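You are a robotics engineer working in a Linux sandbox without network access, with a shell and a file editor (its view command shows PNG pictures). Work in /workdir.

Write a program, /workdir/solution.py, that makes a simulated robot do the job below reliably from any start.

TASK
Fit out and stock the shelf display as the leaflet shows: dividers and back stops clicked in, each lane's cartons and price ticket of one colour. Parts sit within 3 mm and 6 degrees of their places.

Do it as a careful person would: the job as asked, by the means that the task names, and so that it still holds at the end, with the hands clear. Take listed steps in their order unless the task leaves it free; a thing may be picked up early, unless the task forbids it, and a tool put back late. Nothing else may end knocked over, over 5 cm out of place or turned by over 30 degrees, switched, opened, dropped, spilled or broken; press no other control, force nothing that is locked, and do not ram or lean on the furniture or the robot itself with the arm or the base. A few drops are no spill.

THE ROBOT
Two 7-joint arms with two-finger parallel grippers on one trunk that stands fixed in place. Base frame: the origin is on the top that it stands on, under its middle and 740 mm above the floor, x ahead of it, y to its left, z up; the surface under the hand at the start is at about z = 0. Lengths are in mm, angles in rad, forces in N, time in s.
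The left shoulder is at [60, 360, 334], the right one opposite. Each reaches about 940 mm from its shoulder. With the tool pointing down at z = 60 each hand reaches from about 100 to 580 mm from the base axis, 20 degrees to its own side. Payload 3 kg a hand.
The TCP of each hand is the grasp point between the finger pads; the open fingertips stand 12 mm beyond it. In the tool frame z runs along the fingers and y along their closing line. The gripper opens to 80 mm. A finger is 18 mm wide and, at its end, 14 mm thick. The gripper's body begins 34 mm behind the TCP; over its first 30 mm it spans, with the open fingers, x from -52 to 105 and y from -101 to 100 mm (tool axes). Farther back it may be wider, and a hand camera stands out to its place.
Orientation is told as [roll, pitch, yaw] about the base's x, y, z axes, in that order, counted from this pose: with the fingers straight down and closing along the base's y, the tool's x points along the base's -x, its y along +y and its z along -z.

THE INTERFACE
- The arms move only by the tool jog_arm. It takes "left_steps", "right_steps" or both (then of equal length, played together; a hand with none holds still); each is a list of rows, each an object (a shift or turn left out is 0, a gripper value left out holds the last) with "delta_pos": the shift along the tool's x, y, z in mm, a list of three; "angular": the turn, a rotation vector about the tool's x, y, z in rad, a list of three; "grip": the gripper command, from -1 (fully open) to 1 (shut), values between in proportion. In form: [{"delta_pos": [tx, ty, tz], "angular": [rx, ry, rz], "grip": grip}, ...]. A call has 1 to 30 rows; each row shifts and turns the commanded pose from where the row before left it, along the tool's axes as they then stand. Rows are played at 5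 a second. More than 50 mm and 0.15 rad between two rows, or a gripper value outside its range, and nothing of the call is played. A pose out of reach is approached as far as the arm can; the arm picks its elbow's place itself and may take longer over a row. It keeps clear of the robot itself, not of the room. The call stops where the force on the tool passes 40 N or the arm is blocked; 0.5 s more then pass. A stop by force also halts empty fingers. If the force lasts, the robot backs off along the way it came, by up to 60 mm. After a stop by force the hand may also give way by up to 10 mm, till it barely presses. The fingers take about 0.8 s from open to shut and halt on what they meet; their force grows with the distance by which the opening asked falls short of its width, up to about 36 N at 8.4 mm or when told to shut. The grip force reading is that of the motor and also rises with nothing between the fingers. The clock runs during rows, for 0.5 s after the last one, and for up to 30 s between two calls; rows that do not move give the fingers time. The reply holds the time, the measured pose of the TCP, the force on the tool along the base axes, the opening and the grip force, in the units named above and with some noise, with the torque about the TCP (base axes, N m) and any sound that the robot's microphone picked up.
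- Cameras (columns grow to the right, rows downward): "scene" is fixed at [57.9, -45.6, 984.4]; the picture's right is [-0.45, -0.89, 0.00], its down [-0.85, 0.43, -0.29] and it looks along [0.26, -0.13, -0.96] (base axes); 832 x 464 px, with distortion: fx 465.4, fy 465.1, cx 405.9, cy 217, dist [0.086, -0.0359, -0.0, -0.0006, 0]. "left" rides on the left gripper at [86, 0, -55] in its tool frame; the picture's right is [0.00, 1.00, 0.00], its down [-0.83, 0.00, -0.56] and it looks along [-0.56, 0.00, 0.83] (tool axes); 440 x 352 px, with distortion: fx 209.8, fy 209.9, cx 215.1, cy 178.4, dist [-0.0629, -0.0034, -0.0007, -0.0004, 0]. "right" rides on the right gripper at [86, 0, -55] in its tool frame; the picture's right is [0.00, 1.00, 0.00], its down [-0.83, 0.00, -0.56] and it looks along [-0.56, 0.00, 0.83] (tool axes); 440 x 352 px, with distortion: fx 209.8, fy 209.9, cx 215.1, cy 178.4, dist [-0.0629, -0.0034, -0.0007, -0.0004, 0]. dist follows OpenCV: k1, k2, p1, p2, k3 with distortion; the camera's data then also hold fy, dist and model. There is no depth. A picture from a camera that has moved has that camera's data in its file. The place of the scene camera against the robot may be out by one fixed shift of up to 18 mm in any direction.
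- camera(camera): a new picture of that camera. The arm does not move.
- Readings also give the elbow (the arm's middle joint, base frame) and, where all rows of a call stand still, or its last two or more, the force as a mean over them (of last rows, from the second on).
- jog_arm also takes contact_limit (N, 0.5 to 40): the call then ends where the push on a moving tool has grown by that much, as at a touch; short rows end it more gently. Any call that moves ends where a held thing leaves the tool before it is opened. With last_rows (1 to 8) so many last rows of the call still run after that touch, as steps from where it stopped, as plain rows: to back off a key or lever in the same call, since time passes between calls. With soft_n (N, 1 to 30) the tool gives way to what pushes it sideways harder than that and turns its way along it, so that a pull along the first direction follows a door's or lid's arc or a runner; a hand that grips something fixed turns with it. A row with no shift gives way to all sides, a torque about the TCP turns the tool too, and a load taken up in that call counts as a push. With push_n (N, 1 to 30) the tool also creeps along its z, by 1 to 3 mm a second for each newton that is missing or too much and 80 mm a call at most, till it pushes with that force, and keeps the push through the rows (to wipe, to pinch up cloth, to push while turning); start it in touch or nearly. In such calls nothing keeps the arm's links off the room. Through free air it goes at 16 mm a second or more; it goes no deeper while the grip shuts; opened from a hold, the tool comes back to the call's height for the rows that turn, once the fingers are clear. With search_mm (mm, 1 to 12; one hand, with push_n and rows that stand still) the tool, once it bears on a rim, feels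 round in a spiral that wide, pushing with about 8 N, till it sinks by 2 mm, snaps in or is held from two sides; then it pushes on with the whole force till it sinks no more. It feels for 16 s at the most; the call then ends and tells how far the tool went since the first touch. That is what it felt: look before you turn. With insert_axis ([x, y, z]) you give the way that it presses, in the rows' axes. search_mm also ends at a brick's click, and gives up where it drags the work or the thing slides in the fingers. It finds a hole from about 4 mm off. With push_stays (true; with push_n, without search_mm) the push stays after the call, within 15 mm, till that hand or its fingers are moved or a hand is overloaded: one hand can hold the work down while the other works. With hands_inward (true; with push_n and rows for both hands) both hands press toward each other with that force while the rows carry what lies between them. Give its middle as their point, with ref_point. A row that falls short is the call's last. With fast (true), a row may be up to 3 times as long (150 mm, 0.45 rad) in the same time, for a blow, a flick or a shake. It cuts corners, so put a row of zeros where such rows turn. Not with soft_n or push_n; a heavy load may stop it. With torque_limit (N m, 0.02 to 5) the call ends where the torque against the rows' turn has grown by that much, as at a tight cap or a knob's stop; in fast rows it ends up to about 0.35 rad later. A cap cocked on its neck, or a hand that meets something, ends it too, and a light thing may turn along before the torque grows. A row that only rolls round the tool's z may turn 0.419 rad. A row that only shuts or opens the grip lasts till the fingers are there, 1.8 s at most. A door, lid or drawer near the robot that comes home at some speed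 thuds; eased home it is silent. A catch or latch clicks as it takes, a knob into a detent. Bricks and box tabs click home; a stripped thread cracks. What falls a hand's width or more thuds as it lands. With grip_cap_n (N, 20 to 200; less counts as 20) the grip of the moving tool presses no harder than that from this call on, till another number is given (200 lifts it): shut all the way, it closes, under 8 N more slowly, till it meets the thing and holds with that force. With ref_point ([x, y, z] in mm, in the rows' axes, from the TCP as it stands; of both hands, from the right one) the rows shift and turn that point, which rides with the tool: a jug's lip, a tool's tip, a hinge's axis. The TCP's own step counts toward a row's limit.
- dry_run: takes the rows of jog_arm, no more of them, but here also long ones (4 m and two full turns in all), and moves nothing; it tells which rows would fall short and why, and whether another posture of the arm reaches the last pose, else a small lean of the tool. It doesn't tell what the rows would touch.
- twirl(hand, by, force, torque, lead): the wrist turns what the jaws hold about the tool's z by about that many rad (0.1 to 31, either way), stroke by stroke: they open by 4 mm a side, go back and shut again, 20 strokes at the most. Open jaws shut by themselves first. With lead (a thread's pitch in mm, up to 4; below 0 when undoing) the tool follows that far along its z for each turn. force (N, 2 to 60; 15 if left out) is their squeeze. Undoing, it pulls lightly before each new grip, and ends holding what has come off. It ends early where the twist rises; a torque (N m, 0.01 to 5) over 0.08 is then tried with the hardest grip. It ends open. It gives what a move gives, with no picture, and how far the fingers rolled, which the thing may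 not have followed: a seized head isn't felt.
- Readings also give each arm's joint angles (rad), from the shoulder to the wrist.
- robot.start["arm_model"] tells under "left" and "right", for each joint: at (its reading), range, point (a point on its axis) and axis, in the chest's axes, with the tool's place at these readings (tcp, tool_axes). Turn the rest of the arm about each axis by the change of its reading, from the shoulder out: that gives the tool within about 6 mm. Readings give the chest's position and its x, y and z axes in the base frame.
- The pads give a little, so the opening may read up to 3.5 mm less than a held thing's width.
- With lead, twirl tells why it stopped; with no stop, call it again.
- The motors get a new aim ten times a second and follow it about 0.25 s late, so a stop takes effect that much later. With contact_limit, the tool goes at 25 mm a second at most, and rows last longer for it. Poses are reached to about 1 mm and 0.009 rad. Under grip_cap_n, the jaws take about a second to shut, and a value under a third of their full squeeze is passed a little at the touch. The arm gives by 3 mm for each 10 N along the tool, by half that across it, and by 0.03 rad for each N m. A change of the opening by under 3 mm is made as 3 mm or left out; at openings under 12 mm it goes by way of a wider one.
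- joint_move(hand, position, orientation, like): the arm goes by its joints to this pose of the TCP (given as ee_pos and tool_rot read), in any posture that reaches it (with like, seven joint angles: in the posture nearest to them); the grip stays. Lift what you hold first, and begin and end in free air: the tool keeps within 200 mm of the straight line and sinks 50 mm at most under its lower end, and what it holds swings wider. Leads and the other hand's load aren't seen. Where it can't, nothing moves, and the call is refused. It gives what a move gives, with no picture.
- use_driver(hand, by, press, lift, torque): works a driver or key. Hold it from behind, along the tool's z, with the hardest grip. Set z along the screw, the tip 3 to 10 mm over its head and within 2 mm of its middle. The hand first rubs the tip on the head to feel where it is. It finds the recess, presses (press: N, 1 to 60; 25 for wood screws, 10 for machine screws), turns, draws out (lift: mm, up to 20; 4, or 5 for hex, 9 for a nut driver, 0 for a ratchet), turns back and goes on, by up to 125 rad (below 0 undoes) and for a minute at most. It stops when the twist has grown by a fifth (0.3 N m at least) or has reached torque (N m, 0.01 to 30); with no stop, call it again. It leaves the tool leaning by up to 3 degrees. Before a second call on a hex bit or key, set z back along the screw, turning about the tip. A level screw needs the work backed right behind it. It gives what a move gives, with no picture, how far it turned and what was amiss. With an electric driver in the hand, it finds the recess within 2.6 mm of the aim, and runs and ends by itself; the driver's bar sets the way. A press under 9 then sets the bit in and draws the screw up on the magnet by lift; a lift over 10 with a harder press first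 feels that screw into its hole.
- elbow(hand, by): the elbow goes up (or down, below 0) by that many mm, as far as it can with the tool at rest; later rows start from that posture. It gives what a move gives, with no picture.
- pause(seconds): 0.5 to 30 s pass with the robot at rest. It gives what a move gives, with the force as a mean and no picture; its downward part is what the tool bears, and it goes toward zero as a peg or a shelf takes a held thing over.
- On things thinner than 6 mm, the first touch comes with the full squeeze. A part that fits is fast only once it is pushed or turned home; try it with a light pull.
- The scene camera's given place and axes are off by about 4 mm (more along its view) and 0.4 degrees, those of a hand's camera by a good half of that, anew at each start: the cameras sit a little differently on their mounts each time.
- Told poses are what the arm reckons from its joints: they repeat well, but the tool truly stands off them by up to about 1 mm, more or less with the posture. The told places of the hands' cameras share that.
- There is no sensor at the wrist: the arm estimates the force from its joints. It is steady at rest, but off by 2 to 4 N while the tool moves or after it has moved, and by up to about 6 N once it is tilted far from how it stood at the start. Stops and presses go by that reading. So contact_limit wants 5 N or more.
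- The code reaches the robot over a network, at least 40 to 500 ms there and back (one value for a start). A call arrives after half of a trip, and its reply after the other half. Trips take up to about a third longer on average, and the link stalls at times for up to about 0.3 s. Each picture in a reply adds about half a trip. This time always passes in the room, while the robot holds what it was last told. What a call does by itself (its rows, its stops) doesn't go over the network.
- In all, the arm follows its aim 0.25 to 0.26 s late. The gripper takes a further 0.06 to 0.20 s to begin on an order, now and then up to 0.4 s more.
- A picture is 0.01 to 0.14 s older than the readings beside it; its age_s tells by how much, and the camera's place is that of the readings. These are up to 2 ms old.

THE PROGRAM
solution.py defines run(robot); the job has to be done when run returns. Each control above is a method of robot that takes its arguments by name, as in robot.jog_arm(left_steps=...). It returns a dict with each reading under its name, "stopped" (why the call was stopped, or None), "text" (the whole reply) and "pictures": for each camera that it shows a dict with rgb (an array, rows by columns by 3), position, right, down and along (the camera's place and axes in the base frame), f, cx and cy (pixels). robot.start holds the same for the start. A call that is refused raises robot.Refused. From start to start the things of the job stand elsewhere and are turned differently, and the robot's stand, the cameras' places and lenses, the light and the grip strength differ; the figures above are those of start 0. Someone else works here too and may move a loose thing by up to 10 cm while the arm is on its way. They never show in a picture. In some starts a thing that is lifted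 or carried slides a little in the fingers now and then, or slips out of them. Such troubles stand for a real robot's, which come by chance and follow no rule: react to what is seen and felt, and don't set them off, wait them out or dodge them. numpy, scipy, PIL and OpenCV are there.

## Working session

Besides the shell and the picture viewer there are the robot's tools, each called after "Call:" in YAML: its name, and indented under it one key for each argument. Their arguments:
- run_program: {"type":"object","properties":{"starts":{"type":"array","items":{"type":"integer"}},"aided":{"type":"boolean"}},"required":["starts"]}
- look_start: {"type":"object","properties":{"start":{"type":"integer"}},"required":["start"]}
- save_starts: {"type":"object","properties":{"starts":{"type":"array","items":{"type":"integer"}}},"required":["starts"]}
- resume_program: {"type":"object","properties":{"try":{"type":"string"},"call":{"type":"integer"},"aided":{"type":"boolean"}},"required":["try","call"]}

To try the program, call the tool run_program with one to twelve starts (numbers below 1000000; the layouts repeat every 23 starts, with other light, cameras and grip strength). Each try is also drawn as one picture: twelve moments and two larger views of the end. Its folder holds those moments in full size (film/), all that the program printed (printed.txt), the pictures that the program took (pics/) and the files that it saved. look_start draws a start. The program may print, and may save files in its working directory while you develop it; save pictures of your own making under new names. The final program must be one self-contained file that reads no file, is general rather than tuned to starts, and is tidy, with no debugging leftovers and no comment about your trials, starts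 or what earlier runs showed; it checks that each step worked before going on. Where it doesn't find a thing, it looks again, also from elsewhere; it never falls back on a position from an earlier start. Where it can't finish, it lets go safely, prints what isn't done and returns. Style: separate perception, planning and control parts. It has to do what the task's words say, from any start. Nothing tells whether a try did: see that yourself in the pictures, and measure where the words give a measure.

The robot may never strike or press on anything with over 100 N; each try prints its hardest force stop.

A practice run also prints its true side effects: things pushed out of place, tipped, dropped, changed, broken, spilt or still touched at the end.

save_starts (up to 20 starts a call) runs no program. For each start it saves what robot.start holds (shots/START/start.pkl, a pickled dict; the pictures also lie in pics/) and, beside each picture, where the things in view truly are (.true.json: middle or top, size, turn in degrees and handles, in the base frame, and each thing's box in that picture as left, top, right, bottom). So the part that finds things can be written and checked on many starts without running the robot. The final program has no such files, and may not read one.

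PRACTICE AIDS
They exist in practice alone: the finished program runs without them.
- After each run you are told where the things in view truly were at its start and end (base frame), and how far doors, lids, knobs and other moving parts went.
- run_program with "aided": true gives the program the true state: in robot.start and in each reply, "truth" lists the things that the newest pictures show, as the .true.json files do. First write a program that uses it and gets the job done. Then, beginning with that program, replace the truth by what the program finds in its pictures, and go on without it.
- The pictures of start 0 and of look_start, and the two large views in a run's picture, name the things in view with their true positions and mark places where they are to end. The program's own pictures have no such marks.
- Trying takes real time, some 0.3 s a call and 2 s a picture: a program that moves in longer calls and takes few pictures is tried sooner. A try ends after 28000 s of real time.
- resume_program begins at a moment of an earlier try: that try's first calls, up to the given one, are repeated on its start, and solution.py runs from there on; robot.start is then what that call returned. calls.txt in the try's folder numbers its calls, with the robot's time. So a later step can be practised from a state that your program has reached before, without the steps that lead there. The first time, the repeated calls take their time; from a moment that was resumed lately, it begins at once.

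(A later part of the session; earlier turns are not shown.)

View /workdir/start0/pics/000_scene.png

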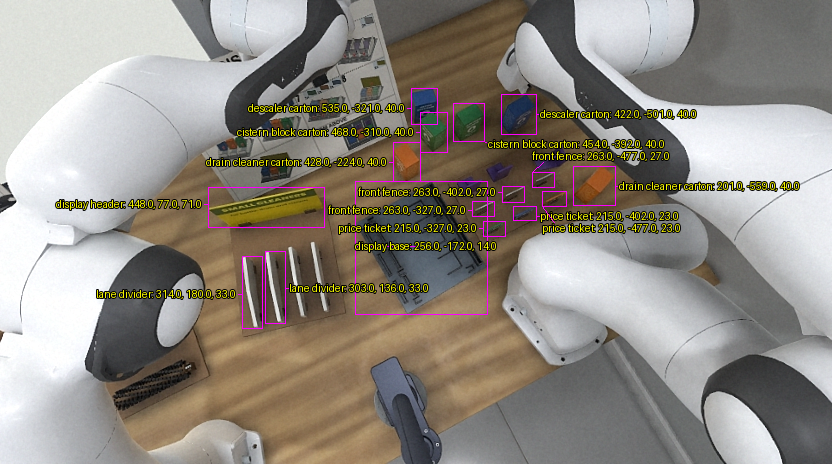

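```bash
cd /workdir && ls runs runs/018* && cat runs/018*/printed.txt | head -120
```

```text
runs:
002_start1
004_start0
005_start0
006_start22
007_start20
008_start16
009_start6
010_start0
010_start12
010_start4
010_start7
011_start12
012_start12
013_start1
013_start12
013_start2
013_start4
013_start7
013_start9
014_start2
014_start9
015_start1
015_start10
015_start12
015_start15
015_start17
015_start20
015_start3
015_start5
015_start8
016_start0
017_start0
018_start0
019_start0
020_start11
020_start13
020_start14
020_start16
020_start18
020_start19
020_start21
020_start22
020_start6

runs/018_start0:
calls.txt
film.png
log.pkl
printed.txt
shots.pkl
solution.py
divider left 1.1 [   0.     9.    43.   127.3 -127.3    0. ] [ 0.9 -0.3  0.1  2.7  0.   0.7  0.7]
  top [-0.8 -0.7 -0.   0.   0.   0. ] 0.97 100
  hov [-0.9  0.3 -0.   0.   0.   0.1] 0.92 220
  shut 17.7 z 51.0 [ 0.4 -1.4 -0.7] gap 7.0 35.7 None []
  base top [-1.2  0.2 -0.   0.   0.   0. ] 0.71 934
  base hov [-1.1 -0.  -0.   0.   0.   0. ] 0.6 898
  inhand [-0.1  0.3  0.3 -0.1 -0.5 -0.1] 0.92
  goal z 49.7
   over [-0.5  0.  17.2 -0.3 -0.2 -0.1] [ 1.3 -0.8 -1.5]  []
   over [ 0.4 -0.1 15.7  0.   0.2  0.4] [ 1.1 -0.6 -1.2]  []
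   over [-0.1  0.5 11.9  0.   0.2 -0.1] [ 0.1 -0.3 -2.3]  []
   touch [ 0.2  0.6  1.7  0.  -0.2 -0.1] [-1.8 -0.8 -0.2] stopped in row 7 ( []
   push [ 0.2  0.3  0.4  0.  -0.2 -0.1] [-3.6  3.2  9. ]  ['heard: snap']
   push [ 0.1  0.5  0.3  0.1 -0.1 -0.2] [-5.9  8.9 20.7]  []
   push [ 0.1  0.9  0.1  0.5 -0.1 -0.1] [-7.9 12.7 28.6]  []
  truth display base [256.0, -171.0, 14.0] -176.0 0 [ 289.6 -170.    32. ]
divider left 2.0 [   0.    12.1   42.6  119.3 -119.3   15.7] [ 0.4 -0.3  0.4  2.6  0.3  1.   0.4]
  top [-0.7 -0.1  0.   0.   0.   0. ] 0.96 100
  hov [-1.  -0.   0.   0.   0.   0.2] 0.93 200
  shut 62.9 z 50.3 [-1.2 -0.6  0.1] gap 7.0 35.9 None []
  base top [-0.8 -0.4  0.   0.   0.   0.2] 0.51 857
  base hov [-0.9 -0.5  0.   0.   0.   0.2] 0.68 800
  inhand [ 0.5 -0.1  0.3 -0.1  0.1 -0. ] 0.91
  goal z 49.1
   over [ 0.1 -0.2 17.2 -0.   0.1 -0.2] [-1.3 -0.6 -0.2]  []
   over [ 0.2  0.6 15.5 -0.   0.1 -0. ] [-1.2 -0.2 -0.2]  []
   over [ 0.4  0.1 12.2 -0.   0.1  0.5] [-2.  -0.8 -0.1]  []
   touch [-0.2  0.4  8.1  0.2  0.1  0.4] [-1.1  0.   0.5] stopped in row 5 ( []
   push [ 0.2 -0.9  0.2 -0.  -0.1 -0.1] [-1.9 -4.1  9. ]  ['heard: snap']
   push [ 0.1 -0.6  0.2  0.2 -0.1 -0.1] [-1.8 -2.8 20.1]  []
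   push [ 0.1 -0.5  0.1  0.4 -0.  -0.1] [-3.6 -0.2 30.1]  []
  truth display base [256.0, -171.0, 14.0] -176.0 0 [ 223.6 -174.1   32. ]
back stop left 1.1 [  0. -14.  52.   0. 180.   0.] [ 0.6  0.9  0.9  1.3 -0.7  1.2 -0. ]
  top [ 0.8  0.7  0.   0.   0.  -0.1] 0.47 211
  hov [0.7 0.7 0.  0.  0.  0.2] 0.4 419
  shut 110.6 z 59.5 [ 1.8 -0.6 -1.2] gap 3.9 35.8 None []
  base top [-0.3 -0.2  0.   0.   0.  -0.1] 0.72 1145
  base hov [-0.2 -0.6  0.   0.   0.  -0.1] 0.62 589
  inhand [-0.2 -0.1  0.   0.3  0.  -0. ] 0.37
  goal z 58.6
   over [-0.6 -0.5 14.2 -0.1  0.2  0.3] [-1.1 -1.1 -0.1]  []
   over [ 0.  -0.  11.3 -0.1  0.2 -0.2] [-0.4 -1.  -0.5]  []
   over [-0.1 -0.5  8.5 -0.2 -0.2  0.3] [ 0.  -1.7 -1.5]  []
   touch [-0.4  0.6  5.7  0.1  0.  -0. ] [-0.4 -0.3 -1.3] stopped in row 5 ( []
   push [-0.4  1.2  5.4  0.5  0.  -0. ] [-1.9  2.7 11.2]  []
   push [-0.6  1.5  5.1  0.6  0.3  0.1] [-5.5  7.5 20.2]  []
   push [-0.5  1.8  4.9  0.9  0.2  0.2] [-4.3 11.  29.4]  []
  truth display base [256.0, -171.0, 14.0] -176.0 0 [ 258.  -206.7   36. ]
fence left 2.4 [  0.   0.  33.   0. 180.   0.] [ 0.7  0.8  0.9  1.4 -0.7  1.2  0. ]
  top [ 0.6  1.1  0.   0.   0.  -0.1] 0.74 69
  hov [0.3 1.1 0.  0.  0.  0.2] 0.77 123
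  shut 160.3 z 42.3 [-2.1 -0.6  0.1] gap 2.3 36.5 None []
  base top [-0.2 -0.2  0.   0.   0.  -0.1] 0.65 817
  base hov [-0.1 -1.   0.   0.   0.  -0.1] 0.67 376
  inhand [-0.1  0.8 -0.1 -0.2 -0.1  0.1] 0.73
  goal z 41.4
   over [-0.5  0.2 18.2 -0.2  0.4  0.3] [-1.7 -1.3  1.3]  []
   over [ 0.7 -0.2 14.3 -0.1 -0.4 -0.3] [-0.6 -1.4  1.9]  []
   over [-0.  -0.  12.6  0.1  0.   0.3] [-1.6 -1.7  1.3]  []
   touch [-0.1 -0.  -0.1  0.1  0.   0.1] [-1.9 -0.5  3.5] stopped in row 9 ( []
   push [-0.2  0.1 -0.2  0.1  0.   0.1] [-2.   0.4  7.4]  []
  truth display base [256.0, -171.0, 14.0] -176.0 0 [ 251.4 -107.5   26. ]
  truth front fence [251.0, -107.0, 26.0] -176.0 0 [ 251.4 -107.5   26. ]
orange carton left 0.7 [  0.   0.  74.   0. 180.   0.] [ 0.8  0.5  0.3  1.6 -0.2  1.1  1.2]
  top [ 1.   0.8  0.   0.   0.  -0.8] 0.58 146
  hov [ 1.3  0.9  0.   0.   0.  -0.6] 0.56 292
  shut 207.4 z 73.2 [-1.5 -1.2  0.8] gap 33.3 18.0 None []
  base top [-0.  -0.   0.   0.   0.  -0.1] 0.67 1092
  base hov [-0.3 -0.5  0.   0.   0.  -0. ] 0.66 674
  inhand [ 1.2  0.5 -0.4 -0.2  0.2  0. ] 0.61
  goal z 80.6
   over [-0.6 -0.   8.  -0.1  0.3 -0. ] [-1.2 -0.4 -1.6]  []
   over [ 0.2 -0.7  4.9  0.  -0.4 -0. ] [-1.3  0.3  0. ]  []
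   over [ 0.5  0.4  4.  -0.2  0.3 -0. ] [-1.   3.3  2.6]  []
   touch [ 0.3  0.4  2.7  0.2 -0.  -0. ] [-0.3  1.5  0.5] stopped in row 3 ( []
  truth display base [256.0, -171.0, 14.0] -176.0 0 [ 255.8 -169.8   47. ]
  truth drain cleaner carton [257.0, -169.0, 51.0] -176.0 0 [ 255.8 -169.8   47. ]
orange carton right 2.4 [   0.    -8.5   68.5 -100.8 -100.8  -41.8] [-0.3 -0.5 -0.2  2.8 -0.6  1.5 -0.5]
  top [ 0.1  0.6  0.   0.   0.  -0.1] 0.86 68
  hov [ 0.1  0.3  0.   0.   0.  -0.1] 0.75 136
  shut 253.5 z 68.1 [0.2 2.1 0. ] gap 49.1 17.8 None []
  base top [ 0.2  0.5 -0.   0.   0.  -0.3] 0.73 611
  base hov [-0.  -0.6 -0.   0.   0.  -0.2] 0.72 669
  inhand [ 0.1 -0.1 -0.3  0.1  0.1  0. ] 0.7
  goal z 75.5
   over [ 0.   0.7  8.7 -0.1 -0.3 -0.2] [ 0.7  1.8 -0.2]  []
   over [-0.  -0.4  5.   0.1  0.2 -0.2] [ 0.7  1.1 -1.1]  []
   over [-0.3 -0.   2.5  0.1  0.2 -0.2] [-1.   0.8 -1.7]  []
   touch [-0.1  0.2 -0.6  0.1 -0.1  0.3] [-1.3  0.8 -0.9] stopped in row 4 ( []
  truth display base [256.0, -171.0, 14.0] -176.0 0 [ 253.  -131.9   47. ]
  truth drain cleaner carton [253.0, -131.0, 47.0] 4.0 0 [ 253.  -131.9   47. ]
green ticket left 3.5 [  0.    6.   26.4 110.4 110.4 -29.6] [ 0.7  0.9  0.7  1.3 -0.   1.2 -1.9]
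  top [0.3 0.2 0.  0.  0.  0.3] 0.83 73
  hov [0.2 0.2 0.  0.  0.  0.4] 0.71 146
  shut 299.2 z 34.4 [-0.8 -0.2 -0.6] gap 47.6 21.3 None []
  base top [-1.  -0.5  0.   0.   0.  -0.1] 0.79 834
  base hov [-0.9 -0.2  0.   0.   0.  -0.3] 0.65 424
  inhand [ 0.1 -0.3  0.5 -0.   0.1  0.1] 0.6
  goal z 32.9
   over [-0.2  0.6 14.7 -0.1  0.1 -0.1] [ 0.1 -1.2  1.1]  []
   over [ 0.2  0.3 12.4  0.3 -0.2 -0.1] [ 0.5 -0.3 -0.6]  []
   over [-0.2 -0.6  9.3 -0.1  0.1 -0.1] [0.7 0.3 0.7]  []
   touch [-0.2  0.1  5.7 -0.1  0.1 -0.1] [ 0.1 -0.2  1. ] stopped in row 5 ( []
   push [-0.2 -0.4  5.6  0.  -0.1  0. ] [-2.5  4.2  7.3]  []
  truth display base [256.0, -171.0, 14.0] -176.0 0 [251.  -84.3  22. ]
  truth price ticket [249.0, -83.0, 22.0] 3.0 0 [251.  -84.3  22. ]
header left 1.0 [  0.   0. 115.   0. 180.   0.] [ 0.3 -0.2  0.3  2.4  0.1  0.9 -1.2]
  top [ 0.6  0.4  0.   0.   0.  -0.1] 0.82 82
  hov [ 0.6  0.3  0.   0.   0.  -0.1] 0.81 161
  shut 345.5 z 122.8 [-0.9 -1.3  0.3] gap 3.9 36.4 None []
  base top [-0.3  0.2  0.   0.   0.  -0.1] 0.65 695
  base hov [-0.2 -0.2  0.   0.   0.  -0.1] 0.64 493
  inhand [ 0.   0.1  0.1 -0.2 -0.   0.1] 0.83
  goal z 121.7
   over [ 0.1 -0.1 29.9 -0.1 -0.1  0.1] [-1.4 -0.1 -1.6]  []
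   over [-0.6 -0.2 25.9  0.2  0.4 -0.3] [-1.5 -0.5 -1.9]  []
   over [ 1.2  0.6 23.3 -0.1 -0.1  0.1] [-1.1 -0.5 -1.9]  []
   touch [ 0.6  0.6 20.3 -0.1 -0.1  0.1] [-0.6 -0.4 -0.9] stopped in row 4 ( []
   push [ 0.5  1.6 20.1 -0.1 -0.1  0.1] [-1.8  0.5  6.8]  []
  truth display base [256.0, -171.0, 14.0] -176.0 0 [ 261.4 -257.9   69.5]
```

```bash
cd /workdir && cat > /tmp/lag.py <<'E'
exec(open('/workdir/dev/load.py').read())
L=log(18); aim={}; n=0
for c,k,a,r in L:
    if k=='joint_move':
        h=a['hand']; aim[h]=pose(a['position'],Rotation.from_euler('xyz',a['orientation']).as_matrix()@TOOL_DOWN); continue
    if k!='jog_arm': continue
    h='left' if 'left_steps' in a else 'right'
    if h not in aim: continue
    rows=a[h+'_steps']; T0=aim[h].copy()
    for row in rows: aim[h]=aim[h]@pose(row.get('delta_pos',(0,0,0)),rot_of(row.get('angular',(0,0,0))))
    T=toolof(r,h)
    if r['stopped'] or 'push_n' in a:
        if n<75: print(c,'  stop/push',(r['stopped'] or '')[:200]); 
        del aim[h]; continue
    n+=1
    if n<75: print(c,len(rows),'move',(aim[h][:3,3]-T0[:3,3]).round(1),'lag',(T[:3,3]-aim[h][:3,3]).round(1),np.degrees(rotvec_of(T[:3,:3]@aim[h][:3,:3].T)).round(1))
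print([r['text'] for c,k,a,r in L if 'heard' in r['text']][0])
E
OMP_NUM_THREADS=1 python3 /tmp/lag.py
```

```text
8 14 move [  -0.4    1.  -133. ] lag [ 0.9  0.4 -0.3] [-0.  -0.1  0.1]
10 7 move [  0.9  -0.2 -31. ] lag [ 0.4  0.1 -0.1] [-0.  -0.1  0.1]
11 1 move [0. 0. 0.] lag [ 0.5  0.1 -0. ] [-0.  -0.2  0.1]
13 5 move [ 0.  0. 14.] lag [ 0.7  0.5 -0.1] [-0.  -0.1  0.1]
14 16 move [ -0.5  -0.8 150. ] lag [0.6 0.3 0.9] [-0.  -0.1  0.1]
19 18 move [   1.4   -0.5 -143. ] lag [0.3 0.8 1.3] [-0.2 -0.  -0.1]
21 3 move [-0.9 -0.3 -5.6] lag [1.  0.6 0.5] [ 0.   0.2 -0.2]
22 2 move [-0.7  0.2 -2.2] lag [0.4 0.7 1.2] [ 0.1 -0.1  0.2]
23 2 move [ 0.5 -0.1 -3.2] lag [0.4 0.2 0.6] [ 0.1 -0.3  0.1]
24   stop/push stopped in row 7 (left hand): the force on the tool changed by as much as was asked; the commanded pose now lies on the row's line, as far along as the tool got
36 14 move [   0.1    0.7 -132.6] lag [-0.8 -0.3 -1.3] [-0.1  0.   0.1]
38 7 move [  0.2   0.3 -31.4] lag [-0.9 -1.  -0.3] [-0.1 -0.1 -0.2]
39 1 move [0. 0. 0.] lag [-0.9 -0.7 -0.3] [ 0.   0.  -0.1]
41 5 move [ 0.  0. 14.] lag [-0.5 -0.5 -0.5] [-0.1  0.  -0.1]
42 16 move [ -0.2  -1.  150. ] lag [-0.6 -0.9  0.4] [-0.1 -0.1  0.1]
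48 21 move [  19.9  -66.1 -143.3] lag [ 1.2  0.4 -0.6] [-0.1 -0.  -0.1]
50 2 move [-0.5 -0.2 -3.6] lag [ 1.   0.5 -1.4] [-0.1 -0.1 -0.2]
51 2 move [ 0.2 -0.1 -2.2] lag [ 0.8 -0.1 -0.8] [-0.1 -0.2 -0.3]
52 2 move [ 0.2  0.7 -3. ] lag [ 0.4 -0.3 -1.1] [-0.  -0.3  0.2]
53   stop/push stopped in row 5 (left hand): the force on the tool changed by as much as was asked; the commanded pose now lies on the row's line, as far along as the tool got
66 14 move [   0.7   -0.8 -134. ] lag [-1.  -0.5 -0.8] [ 0.1  0.1 -0. ]
68 7 move [  0.   0. -30.] lag [-0.5 -0.6 -0.7] [0.1 0.1 0.1]
69 1 move [0. 0. 0.] lag [-0.7 -0.7 -0.5] [0.1 0.1 0.1]
71 5 move [ 0.  0. 14.] lag [-0.8 -0.6 -0.4] [0.1 0.2 0.1]
72 16 move [ -0.7   0.8 150. ] lag [ 0.1 -1.3 -0.1] [0.1 0.1 0.3]
77 19 move [  -0.5    0.9 -147.5] lag [ 0.3 -1.  -1.1] [-0.1  0.1 -0.2]
79 2 move [-0.5  0.9 -2.8] lag [ 0.6 -0.5 -0.9] [-0.  -0.1  0.1]
80 2 move [-0.3 -0.5 -3.2] lag [ 0.5 -0.6 -0.5] [ 0.  -0.3 -0.1]
81 2 move [ 0.2  0.  -2.8] lag [ 0.7 -0.3 -0.5] [ 0.2 -0.   0.1]
82   stop/push stopped in row 5 (left hand): the force on the tool changed by as much as was asked; the commanded pose now lies on the row's line, as far along as the tool got
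96 14 move [   1.1   -0.6 -135. ] lag [0.3 0.4 0.6] [ 0.2 -0.  -0.2]
98 6 move [  0.1   0.3 -29. ] lag [0.7 0.2 1.3] [0.2 0.  0.2]
99 1 move [0. 0. 0.] lag [0.6 0.3 1.3] [0.2 0.1 0.2]
101 5 move [ 0.  0. 14.] lag [0.5 0.6 0.6] [0.2 0.  0.2]
102 16 move [ -1.1   0.3 150. ] lag [-0.2  0.1  1.1] [0.2 0.  0.4]
108 18 move [   0.6   -0.3 -141.7] lag [-0.4  0.6 -0.3] [-0.2  0.2 -0. ]
110 2 move [ 0.   1.  -3.6] lag [-0.1  0.3 -0.1] [-0.  -0.2  0.2]
111 2 move [-0.3  0.3 -3.2] lag [-0.6  0.4 -0.8] [-0.   0.2 -0.1]
112 1 move [ 0.5 -0.1 -1.8] lag [-0.6  0.5 -0.7] [-0.1  0.1  0.2]
113   stop/push stopped in row 9 (left hand): the force on the tool changed by as much as was asked; the commanded pose now lies on the row's line, as far along as the tool got
123 15 move [   0.9    1.  -142. ] lag [0.2 0.3 0.1] [-0.   0.2 -0.2]
125 7 move [  0.3   0.1 -30. ] lag [ 0.1  0.7 -1.1] [0.1 0.2 0. ]
126 1 move [0. 0. 0.] lag [-0.   0.6 -0.8] [-0.   0.2  0. ]
128 5 move [ 0.  0. 14.] lag [-0.   1.1 -0.7] [-0.   0.2  0. ]
129 16 move [ -1.2  -1.1 158. ] lag [ 0.3  0.3 -0.1] [ 0.1  0.2 -0.2]
134 20 move [   0.    -0.5 -153.8] lag [0.  0.6 0. ] [-0.1 -0.1  0. ]
136 3 move [ 1.6  0.8 -3.6] lag [0.3 0.5 0. ] [ 0.  -0.3 -0. ]
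137 2 move [-0.3  0.1 -3. ] lag [ 0.6  1.2 -0.1] [-0.   0.1 -0. ]
138 2 move [-0.3 -0.7 -2.4] lag [-0.3  0.5  1.4] [ 0.2 -0.2 -0. ]
139   stop/push stopped in row 3 (left hand): the force on the tool changed by as much as was asked; the commanded pose now lies on the row's line, as far along as the tool got
147 1 move [0. 0. 0.] lag [ 0.5  0.  -0.4] [0.2 0.1 0.1]
151 14 move [  -0.6   -0.1 -136.5] lag [ 0.5 -0.2 -0. ] [-0.1 -0.1 -0.1]
153 8 move [  0.3   0.1 -35.5] lag [ 0.4  0.2 -0.6] [-0.1 -0.1 -0.1]
154 1 move [0. 0. 0.] lag [ 0.8  0.6 -0.4] [-0.   0.  -0.1]
156 5 move [ 0.  0. 14.] lag [ 0.4  0.5 -0.1] [-0.1  0.  -0.1]
157 16 move [  0.4  -0.  158. ] lag [-0.   0.1 -0.2] [ 0.  -0.1 -0.3]
162 20 move [  -0.3    0.4 -153.4] lag [ 0.2 -0.3  0.1] [-0.1 -0.1  0.4]
164 2 move [ 0.1  1.2 -3.7] lag [ 0.6 -1.1  0.8] [-0.   0.2  0.3]
165 2 move [-0.4  0.8 -3.7] lag [ 0.4 -0.5  0.8] [-0.1  0.   0.1]
166 2 move [ 0.2 -0.5 -2.4] lag [ 0.5 -0.4  0.7] [-0.2 -0.1 -0.1]
167   stop/push stopped in row 4 (right hand): the force on the tool changed by as much as was asked; the commanded pose now lies on the row's line, as far along as the tool got
174 1 move [0. 0. 0.] lag [-0.4 -0.4 -0.2] [-0.1  0.2  0. ]
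180 14 move [   0.2   -0.3 -136.4] lag [0.1 0.2 0.6] [-0.1 -0.   0.1]
182 6 move [ -0.    0.1 -27.6] lag [ 0.9  0.  -0.3] [-0.1 -0.  -0. ]
183 1 move [0. 0. 0.] lag [0.7 0.1 0. ] [-0.1 -0.  -0.1]
185 5 move [ 0.  0. 14.] lag [0.  0.  0.7] [-0.1 -0.  -0.1]
186 16 move [ -0.2   0.2 150. ] lag [0.8 0.1 0.5] [-0.1  0.  -0.2]
193 19 move [   0.9    1.3 -146. ] lag [-0.3 -0.5  0.8] [-0.2 -0.   0.1]
195 3 move [ 0.6  0.5 -5.3] lag [-0.5  0.1  0.5] [-0.3  0.1  0. ]
196 2 move [ 0.2 -0.6 -2.7] lag [-0.4  0.2  1. ] [ 0.1 -0.1 -0.1]
197 2 move [-0.1 -0.1 -3. ] lag [-0.5 -0.4  0.7] [ 0.  -0.  -0.2]
198   stop/push stopped in row 5 (left hand): the force on the tool changed by as much as was asked; the commanded pose now lies on the row's line, as far along as the tool got
209 14 move [   0.3   -0.7 -130. ] lag [ 0.1  0.4 -0.4] [0.1 0.1 0.1]
211 7 move [ -0.2  -0.  -34. ] lag [ 0.3  0.2 -0.3] [0.1 0.1 0.2]
212 1 move [0. 0. 0.] lag [ 0.2  0.2 -0.2] [0.1 0.1 0.2]
214 5 move [ 0.  0. 14.] lag [-0.1  0.3  0.1] [0.1 0.1 0.2]
215 16 move [ -0.1   0.7 150. ] lag [-0.3 -0.6  0.2] [0.1 0.1 0.1]
222 17 move [   0.4   -0.3 -132.2] lag [ 0.1  1.  -1.2] [-0.1  0.1  0.1]
224 2 move [-0.3 -0.1 -2.9] lag [ 0.2  1.  -0.3] [-0.1  0.3  0.2]
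225 2 move [-0.2 -0.  -3.9] lag [ 0.   1.6 -0.5] [-0.2 -0.1 -0.1]
226 2 move [ 0.2 -0.5 -2.4] lag [-0.8  0.8 -0.7] [-0.2  0.  -0. ]
227   stop/push stopped in row 4 (left hand): the force on the tool changed by as much as was asked; the commanded pose now lies on the row's line, as far along as the tool got
t: 39.7
left_ee_pos: [289.9, -179.4, 50.1]
left_tool_rot: [0.005, -0.005, -1.502]
left_force: [-3.6, 3.2, 9.0]
left_mean force: [-3.54, 3.05, 8.87]
left_torque: [0.23, -0.24, 0.1]
left_finger_gap: 7.0
left_gripper_force: 36.6
left_joint angles: [0.958, 0.586, 0.199, 2.063, -0.234, 0.506, -0.173]
left_elbow: [186.0, 152.1, 551.8]
right_ee_pos: [381.9, -360.0, 770.4]
right_tool_rot: [0.005, -0.839, -0.002]
right_force: [2.9, -1.5, -0.7]
right_mean force: [2.89, -1.65, -0.7]
right_torque: [0.12, 0.4, 0.21]
right_finger_gap: 80.1
right_gripper_force: 0.0
right_joint angles: [0.002, -0.897, -0.002, 1.998, 0.003, 1.203, -0.002]
right_elbow: [-136.0, -360.1, 595.9]
left joints allow a turn about the tool's z of: [4.014, -2.967]
chest position: [-0.0, -0.0, 333.9]
chest axes: [[1.0, 0.0, 0.0001], [0.0, 1.0, -0.0001], [-0.0001, 0.0001, 1.0]]
heard: snap
```

```bash
cd /workdir && python3 - <<'E'
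import re
def sub(f,a,b,n=1):
    s=open(f).read(); assert a in s,(f,a); open(f,'w').write(s.replace(a,b,n))
# --- perception additions
sub('src/c_edges.py','''    def shows(self, points, others=None, border=3):''','''    def without(self, boxes):
        """The same view with these boxes blanked out."""
        blanked = copy.copy(self)
        blanked.depth = self.depth.copy()
        for outline in boxes.corners():
            if ((outline - self.eye) @ self.camera[:3, 2]).min() > 5:
                self.paint(blanked.depth, outline, 0.0)
        return blanked

    def shows(self, points, others=None, border=3):''')
sub('src/c_edges.py','''def fit(edges, body, guess, views, doubt, moves=FLAT_MOVES, others=Boxes(), search=True):''','''def fit(edges, body, guess, views, doubt, moves=FLAT_MOVES, others=Boxes(), pivot=None):''')
sub('src/c_edges.py','''    pivot = apply(guess, edges.point.mean(0))
''','''    pivot = apply(guess, edges.point.mean(0)) if pivot is None else pivot
''')
sub('src/c_edges.py','''    if search:
        found = list(traced(lambda view: np.ceil(3 + 1.5 * doubt[0] * view.focal[0] / np.linalg.norm(pivot - view.eye))))
        slopes = np.vstack([slope for _, slope in found] + [np.zeros(len(moves))])
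        steps = np.clip(np.ceil(doubt * np.percentile(np.abs(slopes), 80, axis=0) / 1.5), 1, 9).astype(int)
        trials = grid_of(*[np.linspace(-1, 1, 2 * n + 1) if k < 3 else [0.0] for k, n in enumerate(steps)])
        merit = sum(traces.merit((trials * doubt) @ slope.T) for traces, slope in found)
        amount = trials[(merit * (1 - 0.06 * (trials ** 2).sum(1))).argmax()] * doubt
''','''    found = list(traced(lambda view: np.ceil(3 + 1.5 * doubt[0] * view.focal[0] / np.linalg.norm(pivot - view.eye))))
    slopes = np.vstack([slope for _, slope in found] + [np.zeros(len(moves))])
    steps = np.clip(np.ceil(doubt * np.percentile(np.abs(slopes), 80, axis=0) / 1.5), 1, 9).astype(int)
    trials = grid_of(*[np.linspace(-1, 1, 2 * n + 1) if k < 3 else [0.0] for k, n in enumerate(steps)])
    merit = sum(traces.merit((trials * doubt) @ slope.T) for traces, slope in found)
    amount = trials[(merit * (1 - 0.06 * (trials ** 2).sum(1))).argmax()] * doubt
''')
sub('src/e_workplace.py','''    seat: Seat = None

    @property''','''    seat: Seat = None
    mishaps: Counter = field(default_factory=Counter)  # for each hand and grasp

    @property''')
sub('src/a_geometry.py','from dataclasses import dataclass','from collections import Counter\nfrom dataclasses import dataclass, field')
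sub('src/e_workplace.py','''        self.parts = []

''','''        self.parts, self.lost = [], []

''')
sub('src/e_workplace.py','''    def without(self, parts, base=False):''','''    def open_seats(self, seats):
        return [seat for seat in seats if all(part.seat is not seat for part in self.parts)]

    def move_base(self, where):
        """Notes a new pose of the base, and of the parts that ride on it."""
        where = flat_pose(*where[:2, 3], yaw_of(where))
        for part in self.parts:
            if part.seat or self.floor_at(part.middle()) == PLATE:
                part.pose = where @ inverse(self.base) @ part.pose
        self.base = where

    def lose(self, part):
        part.seat = None
        self.parts = [other for other in self.parts if other is not part]
        self.lost.append(part)

    def note(self, part, where, seat=None):
        part.pose, part.seat = where, seat
        self.parts = [other for other in self.parts if other is not part] + [part]
        self.lost = [other for other in self.lost if other is not part]

    def without(self, parts, base=False):''')
# --- planner fixes
sub('src/g_routes.py','''def seat_stations(place, part, seat):
    return [Station(place, part, place.base @ seat.pose @ like, 0.3 * k, seat, part.kind.rim)
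            for k, like in enumerate(part.kind.likenesses)]
''','''def is_vacant(place, part, where):
    """Whether no other loose part stands where this one would."""
    others = Boxes.joined(other.boxes() for other in place.parts if other is not part and not other.seat)
    return part.kind.boxes.at(where).gap(others) > 0


def seat_stations(place, part, seat):
    return [Station(place, part, place.base @ seat.pose @ like, 0.3 * k, seat, part.kind.rim)
            for k, like in enumerate(part.kind.likenesses) if is_vacant(place, part, place.base @ seat.pose)]
''')
sub('src/g_routes.py','''    others = Boxes.joined(other.boxes() for other in place.parts if other is not part)
    clips =''','''    clips =''')
sub('src/g_routes.py','''    slots = [Station(place, part, place.base @ seat.pose @ like, rim=seat.kind.rim) for step in STEPS for seat in step
             if kind in (FENCE, TICKET) and seat.kind in (kind, TICKET) for like in kind.likenesses]
    return lying + [station for station in clips + slots if kind.boxes.at(station.where).gap(others) > 0
''','''    slots = [Station(place, part, place.base @ seat.pose @ like, rim=TICKET.rim) for seat in place.open_seats(SEATS)
             if kind in (FENCE, TICKET) and seat.kind is TICKET for like in kind.likenesses]
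    return lying + [station for station in clips + slots if is_vacant(place, part, station.where)
''')
sub('src/d_models.py','''[Seat(HEADER, pose((0, HEADER_ROW, PLATE)))]]
''','''[Seat(HEADER, pose((0, HEADER_ROW, PLATE)))]]
SEATS = [seat for step in STEPS for seat in step]
''')
sub('src/g_tasks.py','''    seats = [seat for step in STEPS for seat in step]
    points = apply(base, [seat.pose[:3, 3] for seat in seats])''','''    points = apply(base, [seat.pose[:3, 3] for seat in SEATS])''')
sub('src/g_tasks.py','< -30) for seat in seats]','< -30) for seat in SEATS]')
sub('src/g_tasks.py','''                         if part.kind.boxes.at(rest.where).gap(place.things([part])) > -1]''','''                         if is_vacant(place, part, rest.where) and rest.where[2, 3] != PLATE]''')
sub('src/g_grasps.py','''        return tightness + self.postures(hand, grasp)[1].min(initial=np.inf)''','''        return tightness + self.postures(hand, grasp)[1].min(initial=np.inf)''')
sub('src/g_routes.py','''    cost, found = yield from accesses(grasp.cost + target.cost, ends[::order])''','''    cost = grasp.cost + target.cost + MISHAP_COST * source.part.mishaps[hand, grasp]
    cost, found = yield from accesses(cost, ends[::order])''')
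sub('src/g_routes.py','''    cost, (take, leave) = yield from accesses(REGRASP_COST + given.cost + taken.cost + target.cost + 1.0, ends)''','''    cost = REGRASP_COST + given.cost + taken.cost + target.cost + MISHAP_COST * source.part.mishaps[hand, given]
    cost, (take, leave) = yield from accesses(cost + 1.0, ends)''')
sub('src/g_routes.py','''REGRASP_COST = 4.0
''','''REGRASP_COST = 4.0
MISHAP_COST = 2.0
''')
E
grep -n "search=" src/*.py dev/*.py | head
cat > src/e_zwatch.py <<'E'


# =============================================================================
# PERCEPTION: keeping up with what moves
# =============================================================================

FOUND, SURE = 0.1, 0.25  # how well the pictures must bear out a part
ENOUGH_EDGES = 30


class Watch:
    """Keeps what is known of the workplace in step with new pictures. `load` is the boxes of a part in a hand."""

    def __init__(self, place):
        self.place = place

    def locate(self, part, views, doubt, load=Boxes(), free=False):
        """Fits a part near its known pose; one that does not stand squarely, or is `free`, may also tilt."""
        kind = part.kind
        doubts = (doubt, doubt, 2 * doubt / kind.size[:2].max(), min(doubt, 4.0), *[min(doubt / 35, 0.12)] * 2)
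        count = 6 if free or part.pose[2, 2] < 0.99999 else 3
        found = fit(part.edges, kind.boxes, part.pose, views, doubts[:count], ALL_MOVES[:count],
                    self.place.things([part]) + load)
        return Fit(found.pose if free else self._settled(kind, found.pose),
                   found.match * agreement(views, kind, part.colour, found.pose), found.seen)

    def _settled(self, kind, where):
        """The pose in which the part rests squarely on what is under it, if that is near."""
        rest, middle = kind.rest_of(where), apply(where, kind.middle)
        square = flat_pose(0, 0, yaw_of(where @ inverse(rest)), self.place.floor_at(middle) or 0.0) @ rest
        square = shifted(square, (middle - apply(square, kind.middle)) * (1, 1, 0))
        distance, angle = misplacement(kind, where, square)
        return square if distance < 1.5 and angle < 0.05 else where

    def locate_base(self, views, doubt, load=Boxes()):
        """The base's pose as these pictures give it, its height included; None if they do not show it there."""
        others = Boxes.joined([load] + [part.boxes() for part in self.place.parts])
        found = fit(BASE_EDGES, BASE_BOXES, self.place.base, views, (doubt, doubt, doubt / 120, 0.8), LEVEL_MOVES, others)
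        if found.match < 0.3 or found.seen < ENOUGH_EDGES:
            return None
        self.place.move_base(found.pose)
        return found.pose

    def locate_held(self, part, held, view):
        """A part's pose in the tool's frame; between the pads it may have slid and turned."""
        x, y, z = view.tool[:3, :3].T
        moves = np.array([[*x, 0, 0, 0], [*z, 0, 0, 0], [0, 0, 0, *y], [*y, 0, 0, 0], [0, 0, 0, *x], [0, 0, 0, *z]])
        near, far = (fit(part.edges, part.kind.boxes, view.tool @ held, [view], (*doubt, 0.8, 0.012, 0.012), moves,
                         pivot=view.tool[:3, 3]) for doubt in ((1.5, 1.0, 0.02), (8, 8, 0.2)))
        return inverse(view.tool) @ (far if far.match > 1.15 * near.match + 0.04 else near).pose

    def review(self, views, parts, load=Boxes()):
        """Checks these parts, and looks for any that show where none was known. Returns those that have moved."""
        place, changed = self.place, []
        fits = {part: self.locate(part, views, 6.0, load) for part in parts}
        fits = {part: found for part, found in fits.items() if found.seen >= ENOUGH_EDGES}
        doubtful = [part for part, found in fits.items() if found.match < SURE]
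        for part, found in fits.items():
            if part not in doubtful and is_off(part, found.pose, 3.0, 0.1):
                place.note(part, found.pose)
                changed.append(part)
        unseen = [part for part in place.parts if part not in fits and not part.seat and part.kind in (CARTON, STOP)]
        known = Boxes.joined([load] + [part.boxes() for part in place.parts if part not in doubtful])
        views = [view.without(known.grown(3.0)) for view in views]
        sought = place.lost + doubtful + unseen
        for kind, colour in dict.fromkeys((part.kind, part.colour) for part in sought):
            owners = [part for part in sought if (part.kind, part.colour) == (kind, colour)]
            for score, where in find_loose(views, kind, colour, kind.rests, place.floor_at, known)[:len(owners)]:
                part = min(owners, key=lambda one: misplacement(kind, one.pose, where)[0] + 500 * (one in unseen))
                if score > (SURE if part in unseen else max(FOUND, 1.3 * fits[part].match if part in fits else 0)):
                    owners.remove(part)
                    if part in place.lost or is_off(part, where, 3.0, 0.1):
                        place.note(part, where)
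                        changed.append(part)
            for part in owners:
                if part in doubtful and fits[part].match < FOUND / 3:
                    place.lose(part)
                    changed.append(part)
        return changed


def is_off(part, where, distance, angle):
    return bool(np.any(np.array(misplacement(part.kind, part.pose, where)) > (distance, angle)))
E
python3 - <<'E'
def sub(f,a,b,n=1):
    s=open(f).read(); assert a in s,(f,a); open(f,'w').write(s.replace(a,b,n))
f='/workdir/src/h_rig.py'
sub(f,'''        self.mount = dict(self.told_mount)
''','''        self.mount = dict(self.told_mount)
        self.snaps = 0

    def _call(self, control, **arguments):
        reply = getattr(self.robot, control)(**arguments)
        self.snaps += sum(line.startswith("heard") and "snap" in line for line in reply["text"].splitlines())
        return reply
''')
sub(f,'self.robot.camera(camera=hand)','self._call("camera", camera=hand)')
sub(f,'''self.robot.joint_move(hand=hand, position=tool[:3, 3].tolist(), orientation=angles.tolist(),
                                               like=joints.tolist())''','''self._call("joint_move", hand=hand, position=tool[:3, 3].tolist(),
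                                    orientation=angles.tolist(), like=joints.tolist())''')
sub(f,'self.robot.jog_arm(**{hand + "_steps": rows_along(some)}, **limits)','self._call("jog_arm", **{hand + "_steps": rows_along(some)}, **limits)')
sub(f,'self.robot.jog_arm(**{hand + "_steps": [{"grip": command}]}, **limits)','self._call("jog_arm", **{hand + "_steps": [{"grip": command}]}, **limits)')
f='/workdir/src/i_arms.py'
sub(f,'''        self.rng = np.random.default_rng(0)

    def space(self, hand, height=TALLEST_PART, without=(), load=None, other=None):
        obstacles = self.place.room(height) + self.place.things(without, fine=False)
        return Space(hand, obstacles, self.rig.joints(other_hand(hand)) if other is None else other, load)

    def go(self, space, joints):
        way = space.way(self.rig.joints(space.hand), joints, self.rng)
        if way is None:
            raise Setback(f"the {space.hand} arm finds no free way")
        for goal in way:
            start = self.rig.joints(space.hand)
            count = int(np.ceil(np.linalg.norm((goal - start) * JOINT_SWEEP) / LONGEST_HOP))
            for k in range(count):
                self._hop(space.hand, start + (goal - start) * (k + 1) / count)
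''','''        self.hold = None
        self.rng = np.random.default_rng(0)

    def load(self):
        """The boxes of the part that a hand holds."""
        return self.hold.boxes().at(self.rig.tool(self.hold.hand)) if self.hold else Boxes()

    def space(self, hand, height=TALLEST_PART, other=None):
        """The room for an arm that is to stay above a height."""
        obstacles, load = self.place.room(height) + self.place.things(fine=False), None
        if self.hold and self.hold.hand == hand:
            load = spheres_round(self.hold.boxes())
        elif other is None:
            obstacles += self.load()
        return Space(hand, obstacles, self.rig.joints(other_hand(hand)) if other is None else other, load)

    def go(self, hand, joints):
        """Goes to a posture, keeping above the parts as far as the way's two ends allow."""
        space, ends = self.space(hand), np.array([self.rig.joints(hand), joints])
        lowest = (sphere_places(hand, ends, space.load)[..., 2] - space.radius)[:, space.link >= 2].min()
        way = self.space(hand, np.clip(lowest - 15, 0, TALLEST_PART)).way(*ends, self.rng)
        if way is None:
            raise Setback(f"the {hand} arm finds no free way")
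        for goal in way:
            start = self.rig.joints(hand)
            count = int(np.ceil(np.linalg.norm((goal - start) * JOINT_SWEEP) / LONGEST_HOP))
            for k in range(count):
                self._hop(hand, start + (goal - start) * (k + 1) / count)
''')
sub(f,'self.go(self.space(hand), PARKED)','self.go(hand, PARKED)')
sub(f,'self.go(space, joints[np.argmin(cost + effort)])','self.go(hand, joints[np.argmin(cost + effort)])')
sub(f,'''class Arms:
''','''@dataclass
class Hold:
    """A part in a hand: its pose in the tool's frame, and the grasp in which it was taken."""
    part: Part
    hand: str
    pose: np.ndarray
    grasp: Grasp

    def boxes(self):
        return self.part.kind.boxes.at(self.pose)

    def true_grasp(self):
        return Grasp(inverse(self.pose), self.grasp.width, self.grasp.cost, self.grasp.firm)


class Arms:
''')
f='/workdir/src/f_motion.py'
sub(f,'''def other_hand(hand):''','''def spheres_round(boxes):
    """Small spheres (x, y, z, radius) spread over the boxes."""
    points = [middle + grid_of(*[np.linspace(-h, h, int(h / 22) + 2) if h > 5 else [0.0] for h in half]) @ axes.T
              for middle, half, axes in zip(boxes.middle, boxes.half, boxes.axes)]
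    return np.pad(np.vstack(points), ((0, 0), (0, 1)), constant_values=9.0)


def other_hand(hand):''')
E
```

```text
(no output)
```

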